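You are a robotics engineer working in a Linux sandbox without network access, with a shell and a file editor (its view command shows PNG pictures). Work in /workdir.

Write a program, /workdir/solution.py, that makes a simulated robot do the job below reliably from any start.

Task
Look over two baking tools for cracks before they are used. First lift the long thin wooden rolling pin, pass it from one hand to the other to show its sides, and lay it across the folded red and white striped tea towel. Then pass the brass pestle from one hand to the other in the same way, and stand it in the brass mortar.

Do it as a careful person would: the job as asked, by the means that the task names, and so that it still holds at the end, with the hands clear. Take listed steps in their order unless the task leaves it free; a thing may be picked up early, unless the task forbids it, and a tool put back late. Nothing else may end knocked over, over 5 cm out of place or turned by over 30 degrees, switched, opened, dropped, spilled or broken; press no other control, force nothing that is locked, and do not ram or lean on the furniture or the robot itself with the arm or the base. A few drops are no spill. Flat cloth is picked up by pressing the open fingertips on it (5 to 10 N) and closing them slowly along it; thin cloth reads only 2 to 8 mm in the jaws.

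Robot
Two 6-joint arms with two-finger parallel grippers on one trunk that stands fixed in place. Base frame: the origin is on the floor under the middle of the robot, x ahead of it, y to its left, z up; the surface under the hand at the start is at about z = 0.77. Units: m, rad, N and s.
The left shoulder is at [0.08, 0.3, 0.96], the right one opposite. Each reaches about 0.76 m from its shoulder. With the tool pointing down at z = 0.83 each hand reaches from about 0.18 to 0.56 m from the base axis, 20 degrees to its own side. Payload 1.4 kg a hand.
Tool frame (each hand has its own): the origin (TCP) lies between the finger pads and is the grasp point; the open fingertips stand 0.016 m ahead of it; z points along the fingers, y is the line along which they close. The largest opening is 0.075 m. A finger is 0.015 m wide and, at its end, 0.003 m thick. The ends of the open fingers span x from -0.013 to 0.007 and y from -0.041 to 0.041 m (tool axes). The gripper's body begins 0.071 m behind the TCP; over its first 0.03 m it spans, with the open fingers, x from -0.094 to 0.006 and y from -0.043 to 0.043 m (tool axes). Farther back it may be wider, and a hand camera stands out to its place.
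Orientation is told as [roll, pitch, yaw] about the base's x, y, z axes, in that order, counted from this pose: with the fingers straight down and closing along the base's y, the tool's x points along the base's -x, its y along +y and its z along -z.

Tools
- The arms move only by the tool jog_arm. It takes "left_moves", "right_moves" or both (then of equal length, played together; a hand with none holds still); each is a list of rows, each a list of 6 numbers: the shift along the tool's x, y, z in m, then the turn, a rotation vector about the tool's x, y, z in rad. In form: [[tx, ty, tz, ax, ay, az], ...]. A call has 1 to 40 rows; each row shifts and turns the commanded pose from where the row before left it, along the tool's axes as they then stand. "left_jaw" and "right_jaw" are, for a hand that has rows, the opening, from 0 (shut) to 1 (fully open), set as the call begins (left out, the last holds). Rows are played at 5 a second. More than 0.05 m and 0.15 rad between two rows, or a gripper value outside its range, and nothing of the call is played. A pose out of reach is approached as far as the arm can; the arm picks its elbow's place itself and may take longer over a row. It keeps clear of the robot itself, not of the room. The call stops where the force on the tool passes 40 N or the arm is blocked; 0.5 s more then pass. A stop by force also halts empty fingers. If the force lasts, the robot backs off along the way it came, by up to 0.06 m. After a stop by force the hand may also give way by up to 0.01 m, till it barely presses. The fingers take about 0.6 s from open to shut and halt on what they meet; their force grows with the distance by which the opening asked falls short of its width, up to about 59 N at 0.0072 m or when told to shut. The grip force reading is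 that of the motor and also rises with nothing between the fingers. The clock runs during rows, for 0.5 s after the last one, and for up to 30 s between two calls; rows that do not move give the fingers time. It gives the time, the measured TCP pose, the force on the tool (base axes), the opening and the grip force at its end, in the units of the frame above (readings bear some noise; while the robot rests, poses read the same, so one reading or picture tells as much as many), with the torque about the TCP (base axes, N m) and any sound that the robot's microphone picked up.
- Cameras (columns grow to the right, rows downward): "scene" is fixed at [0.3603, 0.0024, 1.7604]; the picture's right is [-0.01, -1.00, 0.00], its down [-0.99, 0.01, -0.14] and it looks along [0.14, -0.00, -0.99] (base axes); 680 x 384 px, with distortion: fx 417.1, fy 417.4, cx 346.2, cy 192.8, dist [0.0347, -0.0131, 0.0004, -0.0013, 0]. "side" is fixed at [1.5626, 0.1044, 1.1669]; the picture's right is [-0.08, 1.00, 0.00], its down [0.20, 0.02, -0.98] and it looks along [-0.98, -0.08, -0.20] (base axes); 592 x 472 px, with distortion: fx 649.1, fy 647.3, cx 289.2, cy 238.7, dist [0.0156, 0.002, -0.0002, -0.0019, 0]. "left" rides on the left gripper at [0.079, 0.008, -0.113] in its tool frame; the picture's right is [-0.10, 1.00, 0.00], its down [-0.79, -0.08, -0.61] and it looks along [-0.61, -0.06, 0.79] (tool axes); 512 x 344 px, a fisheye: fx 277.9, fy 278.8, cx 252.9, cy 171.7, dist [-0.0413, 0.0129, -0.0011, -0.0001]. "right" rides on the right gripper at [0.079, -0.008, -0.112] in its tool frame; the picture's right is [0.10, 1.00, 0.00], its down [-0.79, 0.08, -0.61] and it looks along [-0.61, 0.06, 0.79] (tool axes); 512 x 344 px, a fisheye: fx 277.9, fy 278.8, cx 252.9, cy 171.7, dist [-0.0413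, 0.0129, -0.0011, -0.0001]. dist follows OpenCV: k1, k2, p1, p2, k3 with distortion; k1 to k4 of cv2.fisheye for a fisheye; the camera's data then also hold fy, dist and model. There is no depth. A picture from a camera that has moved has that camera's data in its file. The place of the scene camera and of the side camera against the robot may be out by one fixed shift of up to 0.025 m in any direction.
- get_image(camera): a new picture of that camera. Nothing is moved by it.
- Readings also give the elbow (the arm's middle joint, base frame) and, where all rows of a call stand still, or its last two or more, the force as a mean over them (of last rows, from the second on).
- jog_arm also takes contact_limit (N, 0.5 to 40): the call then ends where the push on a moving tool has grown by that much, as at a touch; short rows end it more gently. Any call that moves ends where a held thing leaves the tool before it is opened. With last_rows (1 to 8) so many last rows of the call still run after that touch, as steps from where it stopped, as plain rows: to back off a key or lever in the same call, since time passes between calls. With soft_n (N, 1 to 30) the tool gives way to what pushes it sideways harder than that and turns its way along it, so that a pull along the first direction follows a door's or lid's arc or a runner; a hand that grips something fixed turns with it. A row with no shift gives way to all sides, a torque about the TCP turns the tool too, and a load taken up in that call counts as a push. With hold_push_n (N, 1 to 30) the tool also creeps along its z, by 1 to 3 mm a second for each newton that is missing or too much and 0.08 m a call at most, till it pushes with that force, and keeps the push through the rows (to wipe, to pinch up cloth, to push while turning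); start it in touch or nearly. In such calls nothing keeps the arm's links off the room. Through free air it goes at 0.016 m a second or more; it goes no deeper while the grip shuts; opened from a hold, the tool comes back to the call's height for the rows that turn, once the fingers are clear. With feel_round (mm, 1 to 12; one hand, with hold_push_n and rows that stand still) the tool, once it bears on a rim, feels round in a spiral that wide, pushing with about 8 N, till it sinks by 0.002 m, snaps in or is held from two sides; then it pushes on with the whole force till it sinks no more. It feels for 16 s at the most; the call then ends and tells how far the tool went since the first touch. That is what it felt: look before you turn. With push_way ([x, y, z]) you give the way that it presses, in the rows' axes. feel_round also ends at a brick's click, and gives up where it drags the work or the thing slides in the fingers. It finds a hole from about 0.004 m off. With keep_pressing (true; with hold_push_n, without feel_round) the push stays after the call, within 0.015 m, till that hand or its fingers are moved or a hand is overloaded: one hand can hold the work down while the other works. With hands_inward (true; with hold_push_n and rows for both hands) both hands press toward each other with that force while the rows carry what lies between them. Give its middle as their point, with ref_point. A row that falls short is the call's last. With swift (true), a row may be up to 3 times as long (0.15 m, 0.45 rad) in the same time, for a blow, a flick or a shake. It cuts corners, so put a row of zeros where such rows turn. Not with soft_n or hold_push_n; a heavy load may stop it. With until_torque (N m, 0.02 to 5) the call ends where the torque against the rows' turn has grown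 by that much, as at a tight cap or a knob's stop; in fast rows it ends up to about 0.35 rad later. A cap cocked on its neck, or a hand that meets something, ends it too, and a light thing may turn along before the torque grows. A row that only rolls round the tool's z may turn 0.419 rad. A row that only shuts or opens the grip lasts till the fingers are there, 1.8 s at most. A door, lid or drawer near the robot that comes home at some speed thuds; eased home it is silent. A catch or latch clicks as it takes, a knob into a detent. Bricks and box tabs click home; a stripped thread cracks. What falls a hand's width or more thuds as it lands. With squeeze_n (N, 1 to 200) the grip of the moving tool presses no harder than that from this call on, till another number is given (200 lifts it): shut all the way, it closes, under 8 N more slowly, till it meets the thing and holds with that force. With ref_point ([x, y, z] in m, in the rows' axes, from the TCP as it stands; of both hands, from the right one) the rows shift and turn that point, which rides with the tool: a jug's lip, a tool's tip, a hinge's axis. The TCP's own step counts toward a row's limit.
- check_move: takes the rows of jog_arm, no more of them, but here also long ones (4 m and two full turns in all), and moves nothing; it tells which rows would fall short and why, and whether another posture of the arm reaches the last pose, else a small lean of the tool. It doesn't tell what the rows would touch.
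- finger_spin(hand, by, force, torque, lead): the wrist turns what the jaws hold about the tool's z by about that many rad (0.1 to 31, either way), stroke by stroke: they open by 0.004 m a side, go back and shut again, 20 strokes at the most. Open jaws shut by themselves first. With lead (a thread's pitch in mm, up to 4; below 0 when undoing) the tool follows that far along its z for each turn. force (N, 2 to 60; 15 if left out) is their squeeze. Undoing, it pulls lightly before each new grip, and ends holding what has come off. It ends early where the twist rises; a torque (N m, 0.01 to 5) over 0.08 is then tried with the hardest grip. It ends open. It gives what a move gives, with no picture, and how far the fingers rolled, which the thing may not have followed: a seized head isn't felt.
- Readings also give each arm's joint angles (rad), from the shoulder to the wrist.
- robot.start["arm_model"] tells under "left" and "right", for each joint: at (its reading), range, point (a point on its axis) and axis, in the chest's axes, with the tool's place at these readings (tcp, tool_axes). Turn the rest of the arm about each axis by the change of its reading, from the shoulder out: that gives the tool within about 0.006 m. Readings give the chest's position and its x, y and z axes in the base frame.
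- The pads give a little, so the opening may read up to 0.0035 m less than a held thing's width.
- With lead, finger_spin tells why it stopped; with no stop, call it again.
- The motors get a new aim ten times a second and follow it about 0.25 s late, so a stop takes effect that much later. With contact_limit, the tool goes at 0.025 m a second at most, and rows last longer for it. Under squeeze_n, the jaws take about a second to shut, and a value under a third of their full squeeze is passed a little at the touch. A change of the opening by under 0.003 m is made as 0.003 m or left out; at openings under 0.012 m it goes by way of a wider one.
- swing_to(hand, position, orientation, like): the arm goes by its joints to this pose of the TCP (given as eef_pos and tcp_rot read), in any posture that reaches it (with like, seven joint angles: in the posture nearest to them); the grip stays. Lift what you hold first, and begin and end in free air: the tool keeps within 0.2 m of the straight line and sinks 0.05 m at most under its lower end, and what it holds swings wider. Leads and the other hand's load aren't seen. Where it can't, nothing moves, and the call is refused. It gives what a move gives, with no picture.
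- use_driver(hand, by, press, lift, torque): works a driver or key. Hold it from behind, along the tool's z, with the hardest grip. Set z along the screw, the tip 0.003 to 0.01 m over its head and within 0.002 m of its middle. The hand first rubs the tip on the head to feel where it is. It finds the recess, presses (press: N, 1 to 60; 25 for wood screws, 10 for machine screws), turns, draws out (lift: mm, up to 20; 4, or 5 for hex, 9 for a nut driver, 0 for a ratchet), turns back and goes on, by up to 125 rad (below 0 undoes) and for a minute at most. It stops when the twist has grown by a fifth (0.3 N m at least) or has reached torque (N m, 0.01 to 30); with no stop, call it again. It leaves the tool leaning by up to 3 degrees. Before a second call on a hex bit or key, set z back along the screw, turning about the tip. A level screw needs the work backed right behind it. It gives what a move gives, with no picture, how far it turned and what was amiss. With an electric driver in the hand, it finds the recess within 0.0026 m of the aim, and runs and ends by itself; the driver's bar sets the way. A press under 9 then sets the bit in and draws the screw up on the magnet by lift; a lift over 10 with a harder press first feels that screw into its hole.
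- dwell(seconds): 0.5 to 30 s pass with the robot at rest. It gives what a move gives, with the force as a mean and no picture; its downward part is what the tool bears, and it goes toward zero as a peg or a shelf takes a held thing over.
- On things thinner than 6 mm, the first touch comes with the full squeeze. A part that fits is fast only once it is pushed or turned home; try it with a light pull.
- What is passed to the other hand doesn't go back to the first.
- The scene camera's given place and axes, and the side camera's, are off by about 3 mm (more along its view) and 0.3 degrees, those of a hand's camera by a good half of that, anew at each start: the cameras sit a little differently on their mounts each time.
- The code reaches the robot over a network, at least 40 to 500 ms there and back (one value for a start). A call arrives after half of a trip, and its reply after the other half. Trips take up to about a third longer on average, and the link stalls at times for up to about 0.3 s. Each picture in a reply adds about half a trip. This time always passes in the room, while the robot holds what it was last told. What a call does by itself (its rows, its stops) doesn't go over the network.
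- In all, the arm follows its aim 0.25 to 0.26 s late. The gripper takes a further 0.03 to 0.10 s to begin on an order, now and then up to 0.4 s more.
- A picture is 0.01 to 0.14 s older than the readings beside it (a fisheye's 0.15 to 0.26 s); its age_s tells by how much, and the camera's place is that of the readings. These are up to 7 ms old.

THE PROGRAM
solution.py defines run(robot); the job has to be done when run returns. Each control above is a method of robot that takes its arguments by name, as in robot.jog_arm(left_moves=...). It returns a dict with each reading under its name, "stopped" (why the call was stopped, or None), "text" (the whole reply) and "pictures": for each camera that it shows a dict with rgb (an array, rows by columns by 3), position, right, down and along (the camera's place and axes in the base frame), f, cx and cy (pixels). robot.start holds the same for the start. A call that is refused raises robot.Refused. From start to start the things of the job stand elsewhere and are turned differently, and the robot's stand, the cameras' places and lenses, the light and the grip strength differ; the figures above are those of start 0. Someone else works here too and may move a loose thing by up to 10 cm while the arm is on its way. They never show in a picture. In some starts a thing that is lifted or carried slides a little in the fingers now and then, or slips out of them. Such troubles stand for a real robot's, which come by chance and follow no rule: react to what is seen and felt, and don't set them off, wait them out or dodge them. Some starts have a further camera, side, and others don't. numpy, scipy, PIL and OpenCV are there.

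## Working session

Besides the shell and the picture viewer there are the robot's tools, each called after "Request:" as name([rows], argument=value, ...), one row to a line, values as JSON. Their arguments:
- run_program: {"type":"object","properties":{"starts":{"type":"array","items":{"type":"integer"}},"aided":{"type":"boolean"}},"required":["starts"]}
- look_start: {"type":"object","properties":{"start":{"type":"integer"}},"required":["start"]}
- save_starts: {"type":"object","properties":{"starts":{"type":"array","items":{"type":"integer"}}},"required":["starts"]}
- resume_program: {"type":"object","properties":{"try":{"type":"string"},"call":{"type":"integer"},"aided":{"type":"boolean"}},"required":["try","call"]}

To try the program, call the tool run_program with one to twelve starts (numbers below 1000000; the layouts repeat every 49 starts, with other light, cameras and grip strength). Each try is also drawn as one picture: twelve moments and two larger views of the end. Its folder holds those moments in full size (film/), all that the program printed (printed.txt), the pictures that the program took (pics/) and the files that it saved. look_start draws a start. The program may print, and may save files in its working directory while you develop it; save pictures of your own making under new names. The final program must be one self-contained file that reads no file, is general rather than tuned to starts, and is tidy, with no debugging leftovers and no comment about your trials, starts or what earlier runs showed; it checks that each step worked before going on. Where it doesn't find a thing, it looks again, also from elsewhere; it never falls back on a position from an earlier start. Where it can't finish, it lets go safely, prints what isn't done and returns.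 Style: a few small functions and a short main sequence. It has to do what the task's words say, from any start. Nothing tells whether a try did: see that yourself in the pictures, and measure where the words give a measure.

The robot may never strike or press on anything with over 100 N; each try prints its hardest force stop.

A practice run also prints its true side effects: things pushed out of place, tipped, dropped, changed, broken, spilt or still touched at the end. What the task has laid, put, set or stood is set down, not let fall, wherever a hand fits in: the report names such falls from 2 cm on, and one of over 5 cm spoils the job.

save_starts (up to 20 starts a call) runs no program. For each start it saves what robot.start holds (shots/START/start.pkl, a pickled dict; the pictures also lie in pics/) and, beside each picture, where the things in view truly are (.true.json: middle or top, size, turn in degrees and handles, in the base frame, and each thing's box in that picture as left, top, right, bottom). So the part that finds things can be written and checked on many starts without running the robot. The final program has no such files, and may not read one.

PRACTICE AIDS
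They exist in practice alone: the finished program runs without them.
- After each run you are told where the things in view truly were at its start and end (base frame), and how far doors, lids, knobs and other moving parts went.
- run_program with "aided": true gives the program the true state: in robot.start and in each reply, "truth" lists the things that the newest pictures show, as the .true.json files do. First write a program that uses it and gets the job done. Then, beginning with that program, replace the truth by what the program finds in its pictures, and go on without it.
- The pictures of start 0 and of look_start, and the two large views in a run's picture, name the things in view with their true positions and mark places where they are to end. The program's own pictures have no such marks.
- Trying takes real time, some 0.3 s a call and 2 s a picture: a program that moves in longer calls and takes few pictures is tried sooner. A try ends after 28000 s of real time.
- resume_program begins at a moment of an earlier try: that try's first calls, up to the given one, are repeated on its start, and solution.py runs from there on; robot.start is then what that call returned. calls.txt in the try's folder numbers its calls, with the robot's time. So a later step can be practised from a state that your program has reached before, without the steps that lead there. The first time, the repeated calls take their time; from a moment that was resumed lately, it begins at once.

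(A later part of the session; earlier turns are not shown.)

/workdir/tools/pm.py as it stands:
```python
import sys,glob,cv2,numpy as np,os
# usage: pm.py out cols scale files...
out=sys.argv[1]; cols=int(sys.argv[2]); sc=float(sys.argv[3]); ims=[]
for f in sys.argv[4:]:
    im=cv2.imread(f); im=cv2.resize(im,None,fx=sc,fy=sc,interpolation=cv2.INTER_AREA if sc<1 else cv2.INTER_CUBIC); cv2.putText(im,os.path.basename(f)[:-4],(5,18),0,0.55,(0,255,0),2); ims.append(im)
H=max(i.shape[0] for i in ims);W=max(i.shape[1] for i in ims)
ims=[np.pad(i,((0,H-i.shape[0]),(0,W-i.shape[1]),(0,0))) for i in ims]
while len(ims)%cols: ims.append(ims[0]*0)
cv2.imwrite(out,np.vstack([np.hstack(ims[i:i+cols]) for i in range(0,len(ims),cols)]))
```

```bash
cd /workdir && cat src/d_plan.py
```

```text
# ---------------------------------------------------------------- planning

TRUNK = [([0.08, 0, 0.868], [0.12, 0.42, 0.028]), ([0, 0, 1.2], [0.06, 0.06, 0.5])]
OPENING, BLOCKED = 0.05, 1000.0
FINGERTIPS = np.array([[x, y * (OPENING / 2 + 0.003), 0.016, 0] for x in (-0.008, 0.007) for y in (-1, 1)])


class Table:
    """The things of the job where they rest, and maps of the table top and the clutter on it."""

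    def __init__(self):
        self.poses = {}
        self.clutter, self.edge = np.full((2, *GRID.shape[:2]), -0.01)

    def chart(self, views, lattice):
        """Whatever is not bare cloth, a known thing or beyond the table's edge counts as clutter."""
        def signed(mask):
            return (distance_transform_edt(mask) - distance_transform_edt(~mask)) * CELL

        free = bare_cloth(views, lattice)
        hull = cv2.convexHull(cv2.findNonZero(morph(free, cv2.MORPH_OPEN, 0.04 / CELL).astype(np.uint8)))
        self.edge = signed(cv2.fillConvexPoly(np.zeros(free.shape, np.uint8), hull, 1) > 0)
        for view in views:
            free |= (self.edge < 0.025) & (view.from_above(view.yellow > 0.1 if view.fisheye else view.light < 9, TABLE) > 0.5)
        points = vector(GRID[..., 0], GRID[..., 1], TABLE)
        for shape, pose in self.poses.items():
            for z in (0.0, shape.height, 2 * pose[0][2] - 2 * TABLE):
                free |= self.distance(shape, points + (views[0].place - points) * z / (views[0].place[2] - TABLE)) < 0.022
        self.clutter = signed(morph(free, cv2.MORPH_CLOSE, 0.015 / CELL) > 0) - 0.008

    @staticmethod
    def at(chart, points):
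        cell = ((points[..., :2] - GRID[0, 0]) / CELL).round().astype(int).clip(0, np.array(chart.shape) - 1)
        return chart[cell[..., 0], cell[..., 1]]

    def distance(self, shape, points, wall=1.0):
        middle, axis = self.poses[shape]
        along, across, third = np.moveaxis((points - middle) @ frame(axis, UP + 1e-3 * AHEAD), -1, 0)
        if shape is TOWEL:
            return outside(abs(along) - shape.s[-1], abs(across) - shape.r[0], abs(third) - shape.height)
        radial = np.hypot(across, third) - np.interp(along, shape.s, shape.r)
        return outside(np.maximum(radial, -radial - wall), abs(along) - shape.s[-1])

    def room(self, balls):
        """The gap between each ball and the table, whatever is on it and the robot's trunk."""
        points = balls[..., :3]
        gaps = [points[..., 2] - TABLE, outside(self.at(self.clutter, points), points[..., 2] - CLUTTER_TOP)]
        gaps += [outside(*np.moveaxis(abs(points - middle) - half, -1, 0)) for middle, half in TRUNK]
        gaps += [self.distance(shape, points, 0.007 if shape is MORTAR else 1.0) for shape in self.poses]
        return np.minimum.reduce(gaps) - balls[..., 3]


def strain(table, arm, joints, gap, load=None, partner=None):
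    """What it costs to stand so near the joints' ends, the things around and the partner's balls."""
    slack = np.minimum(joints - LIMITS[0], LIMITS[1] - joints)
    cost, fits = np.full(slack.shape[:-1], np.inf), (slack > 0).all(-1)
    balls = arm.balls(joints[fits], gap)
    room = np.full(balls.shape[:-1], np.inf)
    if load:
        grip = [np.broadcast_to(part, fits.shape + (3,))[fits] for part in load[1]]
        rod = rod_balls(load[0], carried(grip, arm.tool(joints[fits])))
        room = np.concatenate([room, apart(rod, balls[:, :-2 * len(FINGER)])], 1)
        balls = np.concatenate([balls, rod], 1)
    if partner is not None:
        room = np.minimum(room, apart(balls, partner if partner.ndim == 2 else partner[fits]))
    room = np.minimum(room, table.room(balls))
    cost[fits] = ((np.maximum(1 - room / 0.04, 0) ** 3).sum(-1) + 2 * ramp(room.min(-1), 0.0, -0.005) ** 2
                  + BLOCKED * (room.min(-1) < -0.005) + 8 * (ramp(slack[fits], 0.3, 0) ** 3).sum(-1))
    return cost


def cheapest(trial, bounds, count=2500, rounds=5):
    """Evolve parameters within their bounds to the least cost. trial(*parameters) gives the costs
    and further arrays; those of the best are returned."""
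    random, (low, high) = np.random.default_rng(0), np.array(bounds, float).T
    x = np.vstack([(low + high) / 2, random.uniform(low, high, (3 * count, len(low)))])
    for size in 0.12 * 0.55 ** np.arange(rounds):
        elite = x[np.argsort(trial(*x.T)[0])[:max(count // 80, 5)]]
        young = random.choice(elite, count // 3) + random.normal(size=(count // 3, len(low))) * size * (high - low)
        x = np.vstack([elite, young.clip(low, high)])
    results = trial(*x.T)
    return [result[np.argmin(results[0])] for result in results]


def travel_cost(arm, joints):
    return 0.4 * np.nan_to_num(length(joints - arm.joints))


def plan_way(table, arm, joints, gap, load, distance):
    """The joints at the far end of the freest straight way out from `joints`."""
    place, axes = arm.tool(joints)

    def trial(*direction):
        way = unit(vector(*direction))
        path = arm.reach(place + way[:, None] * np.linspace(0, distance, 9)[1:, None], axes)
        cost = strain(table, arm, path, gap, load, arm.other.body())
        return np.minimum(cost, 100 + cost / 100).mean(1) + 4 * (way @ axes[:, 1]) ** 2 - way @ (UP - axes[:, 2]), path[:, -1]

    cost, end = cheapest(trial, [(-1, 1)] * 3, 150, 4)
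    if not np.isfinite(cost):
        raise Trouble(f"the {arm.hand} hand has no straight way there")
    return end


def plan_route(table, arm, goal):
    """A joint path to the goal, bent where it has to be."""
    t = np.linspace(0, 1, 26)[:, None]

    def trial(*bends):
        first, second = vector(*bends[:6])[:, None], vector(*bends[6:])[:, None]
        path = arm.joints + t * (goal - arm.joints) + np.sin(np.pi * t) * first + np.sin(2 * np.pi * t) * second
        cost = strain(table, arm, path[:, 1:-1], arm.gap, arm.load, arm.other.body()).sum(1)
        return cost + 6 * (length(first) + 2 * length(second))[:, 0], cost, path

    _, cost, path = trial(*np.zeros((12, 1)))
    if cost[0] < 4:
        return path[0]
    _, cost, path = cheapest(trial, [(-0.6, 0.6)] * 6 + [(-0.2, 0.2)] * 6, 100)
    if cost > BLOCKED:
        raise Trouble(f"the {arm.hand} arm has no free way")
    return path


def plan_take(table, arm, shape, stations, leans, ways):
    """Cost and joints of the best grasp on a lying rod, with the fingertips down beside it."""
    pose = table.poses[shape]

    def trial(station, lean, way, tilt):
        toward = tilt[:, None] * np.cross(UP, pose[1]) - UP
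        place, axes = holding(grip_at(station, lean, way, 0.0), pose, toward)
        depth = (placed(FINGERTIPS, place, axes)[..., 2].min(1) - pose[0][2] + shape.height) / axes[:, 2, 2]
        joints = arm.reach(place - depth[:, None] * axes[..., 2], axes)
        return (strain(table, arm, joints, OPENING) + travel_cost(arm, joints) + (tilt / 0.08) ** 2 + (lean / 0.5) ** 2
                + ((station - np.mean(stations)) / np.ptp(stations) * 5) ** 2), joints

    return cheapest(trial, [stations, leans, ways, (-0.3, 0.3)])


def plan_put(table, arm, shape, rest, bounds, grip=None):
    """Cost, joints and grip to set a rod down. rest(*parameters) gives its pose, the way to point
    the fingers and a cost; without a grip, the best one is sought too."""
    def trial(station, lean, way, *parameters):
        held = grip or grip_at(station, lean, way, 0.0)
        pose, toward, cost = rest(*parameters)
        joints = arm.reach(*holding(held, pose, toward))
        cost = cost + strain(table, arm, joints, OPENING, (shape, held)) + travel_cost(arm, joints)
        if grip is None:
            cost = cost + ((station - np.mean(stations)) / np.ptp(stations) * 3) ** 2 + ((lean - np.mean(leans)) / 0.4) ** 2
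        return cost, joints, *np.broadcast_arrays(*held, joints[:, :3])[:2]

    stations, leans, ways = PUTTING_GRIPS[shape]
    cost, joints, *held = cheapest(trial, [stations, leans, ways] + bounds)
    return cost, joints, held


def lying_at(table, shape, centre, play):
    """Ways to lay a rod down within `play` of `centre`, well away from the other things."""
    def rest(x, y, heading, tilt):
        middle, axis = centre + vector(x, y, shape.height), level(heading)
        cost = 6 * (x * x + y * y) / play ** 2 + (tilt / 0.15) ** 2 + 50 * ramp(table.at(table.edge, middle), 0.07, 0.0)
        for other in {MORTAR, PESTLE} & set(table.poses) - {shape}:
            gap = table.distance(other, rod_balls(shape, (middle, axis))[..., :3]).min(1)
            cost = cost + 8 * ramp(gap, 0.14, 0.0) ** 2
        return (middle, axis), tilt[:, None] * np.cross(UP, axis) - UP, cost

    return rest, [(-play, play), (-play, play), (-4, 4), (-0.5, 0.5)]


def standing_in(table, arm):
    """Ways to stand the pestle in the mortar; off centre or leaning only where reach demands it."""
    floor = np.r_[table.poses[MORTAR][0][:2], MORTAR_FLOOR]
    inward = unit((arm.root - floor) * [1, 1, 0])

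    def rest(offset, tilt, heading):
        axis = unit(UP + np.maximum(tilt, 0)[:, None] * inward)
        middle = floor + offset[:, None] * inward + PESTLE.s[-1] * axis
        return (middle, axis), level(heading), (offset / 0.006) ** 2 + 150 * np.maximum(tilt, 0)

    return rest, [(0, 0.012), (-0.4, 0.3), (-2, 2)]


def plan_goal(table, arm, shape, grip=None):
    if shape is PESTLE:
        return plan_put(table, arm, shape, *standing_in(table, arm), grip)
    return plan_put(table, arm, shape, *lying_at(table, shape, np.r_[table.poses[TOWEL][0][:2], TOWEL_TOP], 0.025), grip)


def plan_meeting(table, giver, grip):
    """Joints of the giver and the taker at which the taker gets this grip, low over the table."""
    taker, (shape, given) = giver.other, giver.load

    def trial(x, y, z, heading, slope, giver_roll, taker_roll):
        pose = vector(x, y, z), unit(level(heading) + np.tan(slope)[:, None] * UP)
        around = frame(pose[1], UP)
        tools = [holding(held, pose, apply(around, vector(0.0, np.sin(roll), np.cos(roll))))
                 for held, roll in ((given, giver_roll), (grip, taker_roll))]
        giving, taking = giver.reach(*tools[0]), taker.reach(*tools[1])
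        waiting = taker.reach(tools[1][0] - 0.07 * tools[1][1][..., 2], tools[1][1])
        fits = np.all([((q > LIMITS[0]) & (q < LIMITS[1])).all(1) for q in (giving, taking, waiting)], 0)
        cost, mine = np.full(len(x), np.inf), giver.balls(giving[fits], giver.gap)
        cost[fits] = (strain(table, giver, giving[fits], giver.gap, giver.load)
                      + strain(table, taker, taking[fits], OPENING, (shape, grip), mine)
                      + strain(table, taker, waiting[fits], OPENING, None, mine))
        over = table.at(table.edge, pose[0]), table.at(table.clutter, pose[0])
        cost += (travel_cost(giver, giving) + travel_cost(taker, taking) + ((z - 0.9) / 0.04) ** 2
                 + 5 * ramp(over[0], 0.15, 0.0) + 3 * ramp(over[1], 0.12, 0.0) + 2 * np.cos(giver_roll - taker_roll) ** 4)
        return cost, giving, taking

    cost, giving, taking = cheapest(trial, [(0.35, 0.65), (-0.2, 0.2), (0.88, 1.05), (-4, 4), (-0.6, 1.2),
                                            (-2.2, 2.2), (-2.2, 2.2)], 4000, 6)
    if cost > BLOCKED:
        raise Trouble(f"the hands cannot meet at the {shape.name}")
    return giving, taking


def plan_watch(table, arm, point, along):
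    """Joints from which the hand camera sees a point between the fingers, best along a given line."""
    gaze = unit(UP - 0.5 * AHEAD)

    def trial(distance, heading, slope):
        look = unit(level(heading) - slope[:, None] * UP)
        axes = frame(look, -UP) @ frame(gaze, AHEAD).T
        joints = arm.reach(point - distance[:, None] * look - axes @ CAMERA, axes)
        return (3 * strain(table, arm, joints, JAWS, None, arm.other.body()) + travel_cost(arm, joints)
                + ((distance - 0.3) / 0.05) ** 2 + ((slope - 0.55) / 0.3) ** 2 - 4 * abs(level(heading) @ along)), joints

    cost, joints = cheapest(trial, [(0.25, 0.5), (-2, 2), (0.3, 1.2)], 600)
    return joints if cost < BLOCKED else arm.joints


# Stations, leans and ways of the grips with which a rod is first lifted, and last set down.
LIFTING_GRIPS = {PIN: [(-0.09, 0.09), (-0.2, 0.6), (-1, 1)], PESTLE: [(-0.032, 0.002), (-0.3, 1.0), (-1, 1)]}
PUTTING_GRIPS = {PIN: [(0.085, 0.14), (-0.1, 0.55), (-1, 1)], PESTLE: [(0.04, 0.054), (-0.8, 0.15), (1, 1)]}
```

```bash
cd /workdir && cat src/e_act.py; cat tools/build.py; cat tools/lib.py; cat tools/t_see.py
```

```text
# ---------------------------------------------------------------- moving and looking

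PARKED = np.array([0.45, -0.05, 1.85, 0.95, 0.35, -0.85])
GIVE = np.array([0.0, 0.0125, 0.0125, 0.04, 0.04, 0.04])
FRICTION = np.array([0.004, 0.006, 0.008, 0.004, 0.004, 0.004])


class Work:
    """The robot, with what is known of its arms and the table."""

    def __init__(self, robot):
        self.robot, self.table = robot, Table()
        self.arms = left, right = Arm("left", robot.start), Arm("right", robot.start)
        left.other, right.other = right, left
        self.lattice = find_lattice(View(robot.start["pictures"]["scene"]))

    def jog(self, arm, aims, speed=1.0, **options):
        """Play a path of commanded joints, and note what has become of the load."""
        aims = np.vstack([arm.aim, np.clip(aims, LIMITS[0] + 0.005, LIMITS[1] - 0.005)])
        aims = resample(aims, np.arange(len(aims)), 20 * len(aims))
        places, axes = arm.as_read(aims)
        effort = np.r_[0, np.maximum(length(np.diff(places, axis=0)) / 0.04, length(twist(back(axes[:-1]) @ axes[1:])) / 0.12)]
        places, axes = arm.as_read(resample(aims, effort.cumsum(), int(effort.sum() / speed) + 2))
        rows = np.c_[apply(back(axes[:-1]), np.diff(places, axis=0)), twist(back(axes[:-1]) @ axes[1:])].tolist() + [[0.0] * 6]
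        arm.aim = aims[-1]
        for first in range(0, len(rows), 40):
            reply = self.robot.jog_arm(**{arm.hand + "_moves": rows[first:first + 40]}, **options)
            for each in self.arms:
                each.read(reply)
                if each.load and each.gap < 0.008 or each.load and f"({each.hand} hand): the held thing left" in reply["text"]:
                    name, each.load, each.aim = each.load[0].name, None, each.joints
                    raise Trouble(f"the {name} slipped out of the {each.hand} hand")
            if reply["stopped"] or "as far as the arm can" in reply["text"]:
                arm.aim = arm.joints
            if reply["stopped"]:
                raise Trouble(reply["stopped"])

    def follow(self, arm, path, speed=1.0, **options):
        """Follow a joint path, aiming ahead by the joints' friction and the sag under the load."""
        lead = FRICTION * np.tanh(np.gradient(path, axis=0) * len(path) / 0.03)
        if arm.load:
            shape, grip = arm.load
            middle, axis = carried(grip, arm.tool(path[:, None] + 1e-3 * np.r_[np.zeros((1, 6)), np.eye(6)]))
            height = (middle + shape.balance * axis)[..., 2]
            lead += GIVE * shape.weight * (height[:, 1:] - height[:, :1]) / 1e-3
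        self.jog(arm, (path + lead)[1:], speed * (0.75 if arm.load else 1), **options)

    def travel(self, arm, goal, **options):
        if abs(goal - arm.joints).max() > 0.03 or options:
            self.follow(arm, plan_route(self.table, arm, goal), **options)

    def slide(self, arm, goal, tolerance=0.004, speed=0.5):
        """Take the tool straight to where the joints `goal` have it, and make up what it lags."""
        (start, begin), (end, finish) = arm.tool(), arm.tool(goal)
        t = np.linspace(0, 1, 9)[:, None]
        path = arm.reach(start + t * (end - start), spin(t * twist(finish @ begin.T)) @ begin)
        self.follow(arm, np.where(np.isfinite(path), path, arm.joints + t * (goal - arm.joints)), speed)
        for _ in range(3):
            place, axes = arm.tool()
            if length(place - end) < tolerance and length(twist(axes @ finish.T)) < 4 * tolerance:
                break
            self.jog(arm, [arm.aim + goal - arm.joints], speed)

    def jaws(self, arm, gap):
        self.jog(arm, [arm.aim], **{arm.hand + "_jaw": gap / JAWS})
        self.jog(arm, [arm.aim])

    def withdraw(self, arm, distance=0.09):
        self.slide(arm, plan_way(self.table, arm, arm.joints, arm.gap, arm.load, distance), 0.015)

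    def view(self, camera):
        """A picture from its true place, with the arms masked; a hand's also corrects its arm."""
        view = View(self.robot.get_image(camera=camera)["pictures"][camera])
        for arm in self.arms:
            if arm.hand == camera:
                (read, read_axes), (place, axes) = arm.as_read(arm.joints), arm.tool()
                view.carry(read, place - read, axes @ read_axes.T)
                fix = self.lattice and register(view, self.lattice, place, max(0.06 / (1 + len(arm.fixes)), 0.015))
                if fix:
                    view.carry(place, *fix)
                    arm.learn(place + fix[0], fix[1] @ axes)
        view.hidden |= view.covered(np.vstack([arm.balls(arm.joints, arm.gap) for arm in self.arms]) + [0, 0, 0, 0.003])
        return view

    def look(self, *arms):
        return [self.view(camera) for camera in [arm.hand for arm in arms] + ["scene"]][::-1]

    def find(self, views, shapes):
        """Find these things anew; returns those that are not to be seen."""
        poses = self.table.poses
        for shape in shapes:
            poses.pop(shape, None)
        for shape in shapes:
            pose = find_towel(views) if shape is TOWEL else find_resting(shape, views, poses)
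            if shape is PESTLE and MORTAR in poses and pose is None:
                pose = find_standing(views, poses)
            if pose is not None:
                poses[shape] = pose
        return [shape for shape in shapes if shape not in poses]

    def survey(self):
        """Park the arms and find everything that is not held, if need be from further places."""
        for arm in self.arms:
            self.travel(arm, PARKED * [arm.side, 1, 1, 1, arm.side, arm.side], **({} if arm.load else {arm.hand + "_jaw": 1.0}))
        self.lattice = self.lattice or find_lattice(self.view("scene"))
        if not self.lattice:
            raise Trouble("the tablecloth is not to be seen")
        held = [arm.load[0] for arm in self.arms if arm.load]
        views = self.look(*self.arms)
        missing = self.find(views, [shape for shape in (TOWEL, MORTAR, PIN, PESTLE) if shape not in held])
        self.table.chart(views, self.lattice)
        for arm, ahead in zip(2 * self.arms, (0.65, 0.65, 0.45, 0.45)):
            if missing and not arm.load:
                self.travel(arm, plan_watch(self.table, arm, np.array([ahead, 0.1 * arm.side, TABLE]), AHEAD))
                missing = self.find(self.look(arm), missing)
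        return missing


def resample(path, marks, count):
    return vector(*[np.interp(np.linspace(0, marks[-1], count), marks, column) for column in path.T])


# ---------------------------------------------------------------- the steps

def approach(work, arm, plan, look, distance=0.09):
    """Wait short of the planned joints and look, until the plan holds; returns its joints."""
    for turn in range(5):
        cost, goal = plan()[:2]
        if cost > BLOCKED:
            raise Trouble(f"the place is out of the {arm.hand} hand's reach")
        short = plan_way(work.table, arm, goal, arm.gap if arm.load else OPENING, arm.load, distance)
        work.travel(arm, short, **({} if arm.load or turn else {arm.hand + "_jaw": OPENING / JAWS}))
        if turn and length(arm.tool(goal)[0] - arm.tool(planned)[0]) < 0.03:
            work.slide(arm, short, 0.008)
            return goal
        planned = goal
        look()
    raise Trouble("the things keep moving")


def clasp(work, arm, shape, pose):
    work.jaws(arm, 0.0)
    if not 0.012 < arm.gap < 0.034:
        work.jaws(arm, OPENING)
        work.withdraw(arm)
        raise Trouble(f"the {arm.hand} hand missed the {shape.name}")
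    middle, axis = in_hand(pose, arm.tool())
    arm.load = shape, (middle * [1, 0, 1], unit(axis * [1, 0, 1]))


def check_grip(work, arm, views):
    """See how the rod really lies in the fingers."""
    shape, grip = arm.load
    pose, match = fit(shape, carried(grip, arm.tool()), [0.015, 0.002, 0.015, 0.02, 0.15, 0.02], views, work.table.poses, arm.tool()[1])
    if match > 0.6:
        arm.load = shape, in_hand(pose, arm.tool())


def check_place(work, shape, views):
    """See that a resting thing is still where it was, else find it anew."""
    poses = work.table.poses
    pose, match = (None, 0) if shape is TOWEL else fit(shape, poses[shape], RESTING, views, poses)
    if match > 0.7 and length(pose[0] - poses[shape][0]) < 0.015:
        poses[shape] = pose
    elif work.find(views, [shape]):
        raise Trouble(f"the {shape.name} is no longer to be seen")


def lift(work, arm, shape, grips):
    goal = approach(work, arm, lambda: plan_take(work.table, arm, shape, *grips), lambda: check_place(work, shape, work.look(arm)))
    work.slide(arm, goal, 0.0025)
    clasp(work, arm, shape, work.table.poses[shape])
    del work.table.poses[shape]
    work.withdraw(arm, 0.11)


def hand_over(work, giver):
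    table, taker, (shape, (middle, axis)) = work.table, giver.other, giver.load
    if shape is PIN and middle @ axis < 0:
        giver.load = shape, (middle, -axis)
    grip = plan_goal(table, taker, shape)[2]
    giving, taking = plan_meeting(table, giver, grip)
    work.travel(giver, giving)
    toward = taker.tool(taking)[1][:, 2]
    for distance in (0.07, 0.07, 0.0):
        place, axes = holding(grip, carried(giver.load[1], giver.tool()), toward)
        goal = taker.reach(place - distance * axes[:, 2], axes)
        if strain(table, taker, goal[None], OPENING, None, giver.body())[0] > BLOCKED:
            raise Trouble(f"the {taker.hand} hand cannot get at the {shape.name}")
        if taker.gap > OPENING + 0.005 or abs(goal - taker.joints).max() > 0.6:
            work.travel(taker, goal, **{taker.hand + "_jaw": OPENING / JAWS})
            check_grip(work, giver, work.look(giver, taker))
        else:
            work.slide(taker, goal, 0.006 if distance else 0.003)
    clasp(work, taker, shape, carried(giver.load[1], giver.tool()))
    giver.load = None
    work.jaws(giver, OPENING)
    work.withdraw(giver, 0.08)


def set_down(work, arm, goal):
    """Lower the load until it stays behind the command, then let go and draw back."""
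    place, axes = arm.tool(goal)
    work.slide(arm, np.nan_to_num(arm.reach(place + 0.012 * UP, axes), nan=goal), 0.003)
    lag = 0.0
    for _ in range(8):
        (place, axes), before = arm.tool(), arm.joints
        work.jog(arm, [arm.aim + np.nan_to_num(arm.reach(place - 0.006 * UP, axes) - before)], 0.1)
        lag += arm.tool()[0][2] - place[2] + 0.006
        if lag > 0.008 and place[2] < arm.tool(goal)[0][2] + 0.008:
            break
    shape, grip = arm.load
    work.table.poses[shape], arm.load = carried(grip, arm.tool()), None
    work.jaws(arm, OPENING)
    work.withdraw(arm)


def put(work, arm):
    shape = arm.load[0]
    target = TOWEL if shape is PIN else MORTAR

    def look():
        point = (work.table.poses[target][0] + carried(arm.load[1], arm.tool())[0]) / 2
        work.travel(arm.other, plan_watch(work.table, arm.other, point, arm.tool()[1][:, 1]), **{arm.other.hand + "_jaw": 1.0})
        views = work.look(arm, arm.other)
        check_grip(work, arm, views)
        check_place(work, target, views)

    work.travel(arm.other, PARKED * [arm.other.side, 1, 1, 1, arm.other.side, arm.other.side])
    set_down(work, arm, approach(work, arm, lambda: plan_goal(work.table, arm, shape, arm.load[1]), look))


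def in_place(table, shape):
    middle, axis = table.poses[shape]
    if shape is PESTLE:
        return axis[2] > 0.6
    return on_towel(middle, table.poses[TOWEL], 0.035)


def handle(work, shape):
    """Lift a tool, pass it over and put it in its place; returns whether that was done."""
    table, receiver = work.table, None
    for attempt in range(6):
        try:
            holder = next((arm for arm in work.arms if arm.load), None)
            if holder is None:
                if receiver:
                    holder, grips = receiver, (LIFTING_GRIPS if shape is PIN else PUTTING_GRIPS)[shape]
                else:
                    grips = LIFTING_GRIPS[shape]
                    holder = min(work.arms, key=lambda arm: plan_take(table, arm, shape, *grips)[0] + plan_goal(table, arm.other, shape)[0])
                lift(work, holder, shape, grips)
            if holder is not receiver:
                hand_over(work, holder)
                receiver = holder.other
            put(work, receiver)
        except Trouble as trouble:
            print(f"{shape.name}: {trouble}")
        work.survey()
        if receiver and shape in table.poses and in_place(table, shape):
            return True
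    return False


def run(robot):
    work = Work(robot)
    work.survey()
    for shape in (PIN, PESTLE):
        print(shape.name, handle(work, shape))
import sys
src=''.join(open('/workdir/src/'+f).read() for f in ('a_head.py','b_kin.py','c_see.py','d_plan.py','e_act.py'))
open('/workdir/tools/sol.py','w').write(src)
if len(sys.argv)>1: open('/workdir/solution.py','w').write(src+(open('/workdir/tools/devtail.py').read() if sys.argv[1]=='dev' else ''))
import numpy as np, cv2, pickle, json
from scipy.spatial.transform import Rotation as Rot
DOWN=np.diag([-1.,1,-1])
def load(s): return pickle.load(open(f'/workdir/shots/{s}/start.pkl','rb'))
def truth(s,cams=('side','left','right','scene')):
    d={}
    for c in cams:
        for x in json.load(open(f'/workdir/shots/{s}/pics/000_{c}.true.json'))['things']: d[x['name']]=x
    return d
def tool(r,h):
    return np.array(r[h+'_eef_pos']), Rot.from_euler('xyz',r[h+'_tcp_rot']).as_matrix()@DOWN
def camR(p): return np.array([p['right'],p['down'],p['along']]).T
def project(p,P):
    c=(np.asarray(P)-p['position'])@camR(p)
    x,y,z=c[...,0],c[...,1],c[...,2]; d=p['dist']
    if p['model']=='fisheye':
        r=np.hypot(x,y)+1e-12; t=np.arctan2(r,z); t2=t*t
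        s=t*(1+t2*(d[0]+t2*(d[1]+t2*(d[2]+t2*d[3]))))/r
        u,v=x*s,y*s
    else:
        x,y=x/z,y/z; r2=x*x+y*y; k=1+r2*(d[0]+r2*(d[1]+r2*d[4]))
        u=x*k+2*d[2]*x*y+d[3]*(r2+2*x*x); v=y*k+d[2]*(r2+2*y*y)+2*d[3]*x*y
    return np.stack([u*p['f']+p['cx'],v*p['fy']+p['cy']],-1)
class Arm:
    def __init__(s,start,h):
        m=start['arm_model'][h]; k=[0,1,3,4,5,6]
        s.at=np.array(m['at'])[k]; s.lo,s.hi=np.array(m['range'])[k].T
        s.pt=np.array(m['point'])[k]+start['chest position']; s.ax=np.array(m['axis'])[k]; s.ax/=np.linalg.norm(s.ax,axis=1)[:,None]
        s.tcp=np.array(m['tcp'])+start['chest position']; s.R0=Rot.from_matrix(np.array(m['tool_axes']).T).as_matrix()
    def fk(s,q):
        R=np.eye(3); t=np.zeros(3); pts=[];axs=[]
        for i in range(6):
            pts.append(R@s.pt[i]+t); axs.append(R@s.ax[i])
            Ri=cv2.Rodrigues(s.ax[i]*(q[i]-s.at[i]))[0]
            t=t+R@(s.pt[i]-Ri@s.pt[i]); R=R@Ri
        return R@s.tcp+t,R@s.R0,np.array(pts),np.array(axs)
def rays(p,uv):
    uv=np.asarray(uv,float).reshape(-1,1,2); K=np.array([[p['f'],0,p['cx']],[0,p['fy'],p['cy']],[0,0,1]])
    if p['model']=='fisheye':
        x=(uv[:,0]-[p['cx'],p['cy']])/[p['f'],p['fy']]; td=np.linalg.norm(x,axis=1)+1e-12; t=td.copy(); d=p['dist']
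        for _ in range(8):
            t2=t*t; t=td/(1+t2*(d[0]+t2*(d[1]+t2*(d[2]+t2*d[3]))))
        c=np.c_[x*(np.sin(t)/td)[:,None],np.cos(t)]
    else:
        x=cv2.undistortPoints(uv,K,np.array(p['dist']))[:,0]; c=np.c_[x,np.ones(len(x))]; c/=np.linalg.norm(c,axis=1)[:,None]
    return c@camR(p).T
def onplane(p,uv,z=0.77):
    r=rays(p,uv); return p['position']+r*((z-p['position'][2])/r[:,2])[:,None]
def dots(p,z=0.77):
    im=cv2.GaussianBlur(p['rgb'].astype(np.float32),(0,0),0.7)+8
    red=np.log(im[...,0]/im[...,1])-0.6*np.maximum(np.log(im[...,1]/im[...,2]),0)
    k=cv2.getStructuringElement(cv2.MORPH_ELLIPSE,(31,31) if p['model']=='fisheye' else (13,13))
    top=cv2.morphologyEx(red,cv2.MORPH_TOPHAT,k)
    n,lab,st,cen=cv2.connectedComponentsWithStats((top>0.25).astype(np.uint8))
    out=[]
    for i in range(1,n):
        x,y,w,h,a=st[i]
        if a<6 or a>900 or x==0 or y==0 or x+w==im.shape[1] or y+h==im.shape[0]: continue
        yy,xx=np.nonzero(lab[y:y+h,x:x+w]==i); uv=np.c_[xx+x,yy+y]
        r=rays(p,uv)
        if r[:,2].max()>-0.12: continue
        P=onplane(p,uv,z)[:,:2]; ev=np.sqrt(np.maximum(np.linalg.eigvalsh(np.cov(P.T)),0))*4
        if ev[0]<0.007 or ev[1]>0.026 or ev[1]>2.2*ev[0]: continue
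        wt=top[uv[:,1],uv[:,0]]-0.2
        out.append((uv*wt[:,None]).sum(0)/wt.sum())
    return np.array(out).reshape(-1,2)
def lattice(P):
    from scipy.spatial import cKDTree
    d,i=cKDTree(P).query(P,5); v=(P[i[:,1:]]-P[:,None]).reshape(-1,2); L=np.linalg.norm(v,axis=1); a=np.median(d[:,1:3])
    v=v[abs(L-a)<0.1*a]; th=np.angle(np.exp(4j*np.arctan2(v[:,1],v[:,0])).mean())/4
    z=P[:,0]+1j*P[:,1]; w=a*np.exp(1j*th); c=np.median(P,0); best=None
    for o in z[np.argsort(abs(z-(c[0]+1j*c[1])))[:8]]:
        ww=w
        for rad in (0.2,0.35,0.6,2):
            g=(z-o)/ww; k=np.round(g); m=(abs(g-k)<0.1)&(abs(z-o)<rad)
            if m.sum()<3: break
            ww,o=np.linalg.lstsq(np.c_[k[m],np.ones(m.sum())],z[m],rcond=None)[0]
        if best is None or m.sum()>best[0]: best=(m.sum(),ww,o,abs(z[m]-(k[m]*ww+o)).std(),m)
    return best
from scipy.optimize import least_squares
def moved(p,x,c):
    "camera turned by x[3:] about c and shifted by x[:3]"
    R=Rot.from_rotvec(x[3:6]).as_matrix(); q=dict(p)
    q['position']=c+R@(p['position']-c)+x[:3]
    for k in('right','down','along'): q[k]=R@p[k]
    return q
def fit_hand(p,tcp,w,o,z=0.77,shift=(0,0),verbose=False):
    uv=dots(p,z); P=onplane(p,uv,z); near=np.linalg.norm(P-p['position'],axis=1)<0.6; uv=uv[near]
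    if len(uv)<6: return None
    r0=rays(p,uv); best=[]
    def hit(x):
        R=Rot.from_rotvec(x[3:6]).as_matrix(); c=tcp+R@(p['position']-tcp)+x[:3]; r=r0@R.T
        P=c+r*((z-c[2])/np.minimum(r[:,2],-0.02))[:,None]; return c,r,P
    def nodes(P):
        k=np.round((P[:,0]+1j*P[:,1]-o)/w)*w+o; return np.c_[k.real,k.imag,np.full(len(k),z)]
    rng=np.random.default_rng(0)
    for t in range(40):
        x=np.r_[shift,0,0,0,0]+rng.normal(size=6)*[.008,.008,.005,.04,.04,.04]*(t>0)
        for rad in (0.25,0.3,0.4,0.6,0.6):
            c,r,P=hit(x); N=nodes(P); d=np.linalg.norm(N-c,axis=1); m=d<max(rad,np.sort(d)[4]+1e-6)
            def res(x):
                c,r,_=hit(x); e=N[m]-c; e/=np.linalg.norm(e,axis=1)[:,None]
                return np.r_[((e-r[m])*280).ravel(),(x[:3]-np.r_[shift,0])/0.02,x[3:]/0.1]
            x=least_squares(res,x,loss='soft_l1',f_scale=1.5,max_nfev=8).x
        c,r,P=hit(x); e=nodes(P)-c; e/=np.linalg.norm(e,axis=1)[:,None]; e=np.linalg.norm(e-r,axis=1)*280
        best.append(((e<2).sum()-np.linalg.norm(x[:2]-shift)*20,x,np.median(e),len(uv)))
        if (e<2).mean()>0.75 and np.linalg.norm(x[:2]-shift)<0.035: break
    return max(best,key=lambda b:b[0])
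import sys,time; sys.path.insert(0,'tools')
from lib import load,truth,tool
exec(open('src/a_head.py').read()+open('src/c_see.py').read())
np.set_printoptions(precision=1,suppress=True,linewidth=200)
for s in range(int(sys.argv[1]),int(sys.argv[2])):
    st=load(s); t=truth(s); t0=time.time(); v=View(st['pictures']['scene']); lat=find_lattice(v); o=f'{s:2d} {abs(lat[0])*1000:.1f} '
    m=find_mortar(v); ref=(m-t['brass mortar']['centre'])[:2]*1000 if m is not None else np.zeros(2); o+=f'M{ref if m is not None else None} '
    for sh,n,off in((PIN,'thin rolling pin',0),(PESTLE,'brass pestle',-90)):
        p=find_rod(v,sh,m)
        if p is None: o+=' NONE'; continue
        e=np.degrees(np.arctan2(p[1][1],p[1][0]))-t[n]['yaw']-off; e=(e+90)%180-90 if sh is PIN else (e+180)%360-180
        o+=f" {sh.name[:3]}{(p[0]-t[n]['centre'])[:2]*1000-ref} {e:.1f}"
    w=find_towel([v]); o+=f" tow{(w[0]-t['folded tea towel']['centre'])[:2]*1000-ref}" if w else ' NOTOWEL'
    t1=time.time()
    for h in SIDE:
        r=register(View(st['pictures'][h]),lat,tool(st,h)[0],np.zeros(3),0.05)
        o+=f" {h[0]}{r[0]*1000-[*ref,0]}{np.degrees(Rotation.from_matrix(r[1]).as_rotvec())}" if r else ' -'
    print(o,f'{t1-t0:.1f}s {time.time()-t1:.1f}s')
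```

```bash
cd /workdir && python tools/pm.py view/s0.png 2 1.0 start0/pics/000_scene.png start0/pics/000_side.png start0/pics/000_left.png start0/pics/000_right.png; cat shots/0/pics/000_scene.true.json | head -c 3500; ls runs/008_start17; cat runs/008_start17/calls.txt | head -30
```

```text
{"time_s": 0.0, "things": [{"name": "thin rolling pin", "centre": [0.467, 0.111, 0.781], "size": [0.42, 0.022, 0.022], "yaw": 54.0, "tilt": 0, "foot_top_z": [0.77, 0.792], "box": [231, 161, 378, 271]}, {"name": "folded tea towel", "centre": [0.456, -0.158, 0.778], "size": [0.158, 0.164, 0.017], "yaw": -127.0, "tilt": 0, "foot_top_z": [0.77, 0.787], "box": [372, 173, 463, 265]}, {"name": "brass pestle", "centre": [0.7, 0.134, 0.784], "size": [0.032, 0.032, 0.162], "yaw": 45.0, "tilt": 91, "foot_top_z": [0.764, 0.804], "box": [266, 97, 322, 144]}, {"name": "brass mortar", "centre": [0.677, -0.008, 0.808], "size": [0.1, 0.095, 0.077], "yaw": -122.0, "tilt": 0, "foot_top_z": [0.77, 0.847], "box": [331, 99, 375, 146]}, {"name": "side stand", "centre": [4.015, 1.639, 0.36], "size": [0.5, 0.4, 0.72], "yaw": -45.0, "tilt": 0, "foot_top_z": [0.0, 0.72]}, {"name": "paste bowl", "centre": [0.566, -0.424, 0.795], "size": [0.124, 0.118, 0.051], "yaw": 45.0, "tilt": 0, "foot_top_z": [0.77, 0.821], "box": [510, 141, 562, 185]}, {"name": "sponge", "centre": [0.269, -0.481, 0.786], "corners": [[0.279, -0.428, 0.773], [0.216, -0.491, 0.773], [0.258, -0.534, 0.773], [0.322, -0.47, 0.799]], "top_z": 0.802, "box": [537, 278, 562, 318]}, {"name": "red pepper", "centre": [0.403, -0.536, 0.789], "size": [0.062, 0.034, 0.03], "yaw": 50.0, "tilt": 0, "foot_top_z": [0.774, 0.804], "box": [587, 233, 596, 249]}, {"name": "red pepper", "centre": [0.437, -0.57, 0.789], "size": [0.062, 0.034, 0.03], "yaw": 47.0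, "tilt": 0, "foot_top_z": [0.774, 0.804], "box": [582, 212, 610, 235]}, {"name": "red pepper", "centre": [0.349, -0.59, 0.789], "size": [0.062, 0.034, 0.03], "yaw": 44.0, "tilt": 0, "foot_top_z": [0.774, 0.804], "box": [595, 249, 621, 274]}, {"name": "enamel tray", "centre": [0.41, -0.597, 0.78], "size": [0.2, 0.19, 0.02], "yaw": 45.0, "tilt": 0, "foot_top_z": [0.77, 0.79], "box": [578, 180, 667, 293]}, {"name": "red pepper", "centre": [0.47, -0.604, 0.789], "size": [0.062, 0.034, 0.03], "yaw": 47.0, "tilt": 0, "foot_top_z": [0.774, 0.804], "box": [596, 198, 623, 220]}, {"name": "bean pot", "centre": [0.721, -0.325, 0.8], "size": [0.06, 0.058, 0.06], "yaw": 45.0, "tilt": 0, "foot_top_z": [0.77, 0.83], "box": [469, 89, 502, 121]}, {"name": "red pepper", "centre": [0.385, -0.622, 0.789], "size": [0.062, 0.034, 0.03], "yaw": 44.0, "tilt": 0, "foot_top_z": [0.774, 0.804], "box": [608, 233, 634, 258]}, {"name": "red pepper", "centre": [0.419, -0.656, 0.789], "size": [0.062, 0.034, 0.03], "yaw": 39.0, "tilt": 0, "foot_top_z": [0.774, 0.804], "box": [622, 217, 648, 243]}, {"name": "tea spoon", "centre": [0.735, -0.467, 0.772], "size": [0.104, 0.016, 0.004], "yaw": 45.0, "tilt": 1, "foot_top_z": [0.769, 0.774], "box": [521, 89, 555, 119]}]}calls.txt
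film
film.png
log.pkl
pics
printed.txt
solution.py
1 2.4 s jog_arm
2 4.7 s jog_arm
3 5.1 s get_image
4 10.7 s jog_arm
5 11.1 s get_image
6 14.2 s jog_arm
7 15.5 s jog_arm
8 17.4 s jog_arm
9 19.5 s jog_arm
10 19.9 s get_image
11 24.3 s jog_arm
12 24.7 s get_image
13 26.5 s jog_arm
14 27.8 s jog_arm
15 29.7 s jog_arm
16 31.9 s jog_arm
17 34.8 s jog_arm
18 35.2 s get_image
19 39.4 s jog_arm
20 39.8 s get_image
21 42.3 s jog_arm
22 43.6 s jog_arm
23 44.9 s jog_arm
24 46.8 s jog_arm
25 50.4 s jog_arm
26 50.8 s get_image
27 56.2 s jog_arm
28 56.6 s get_image
29 57.3 s get_image
30 61.6 s jog_arm
```

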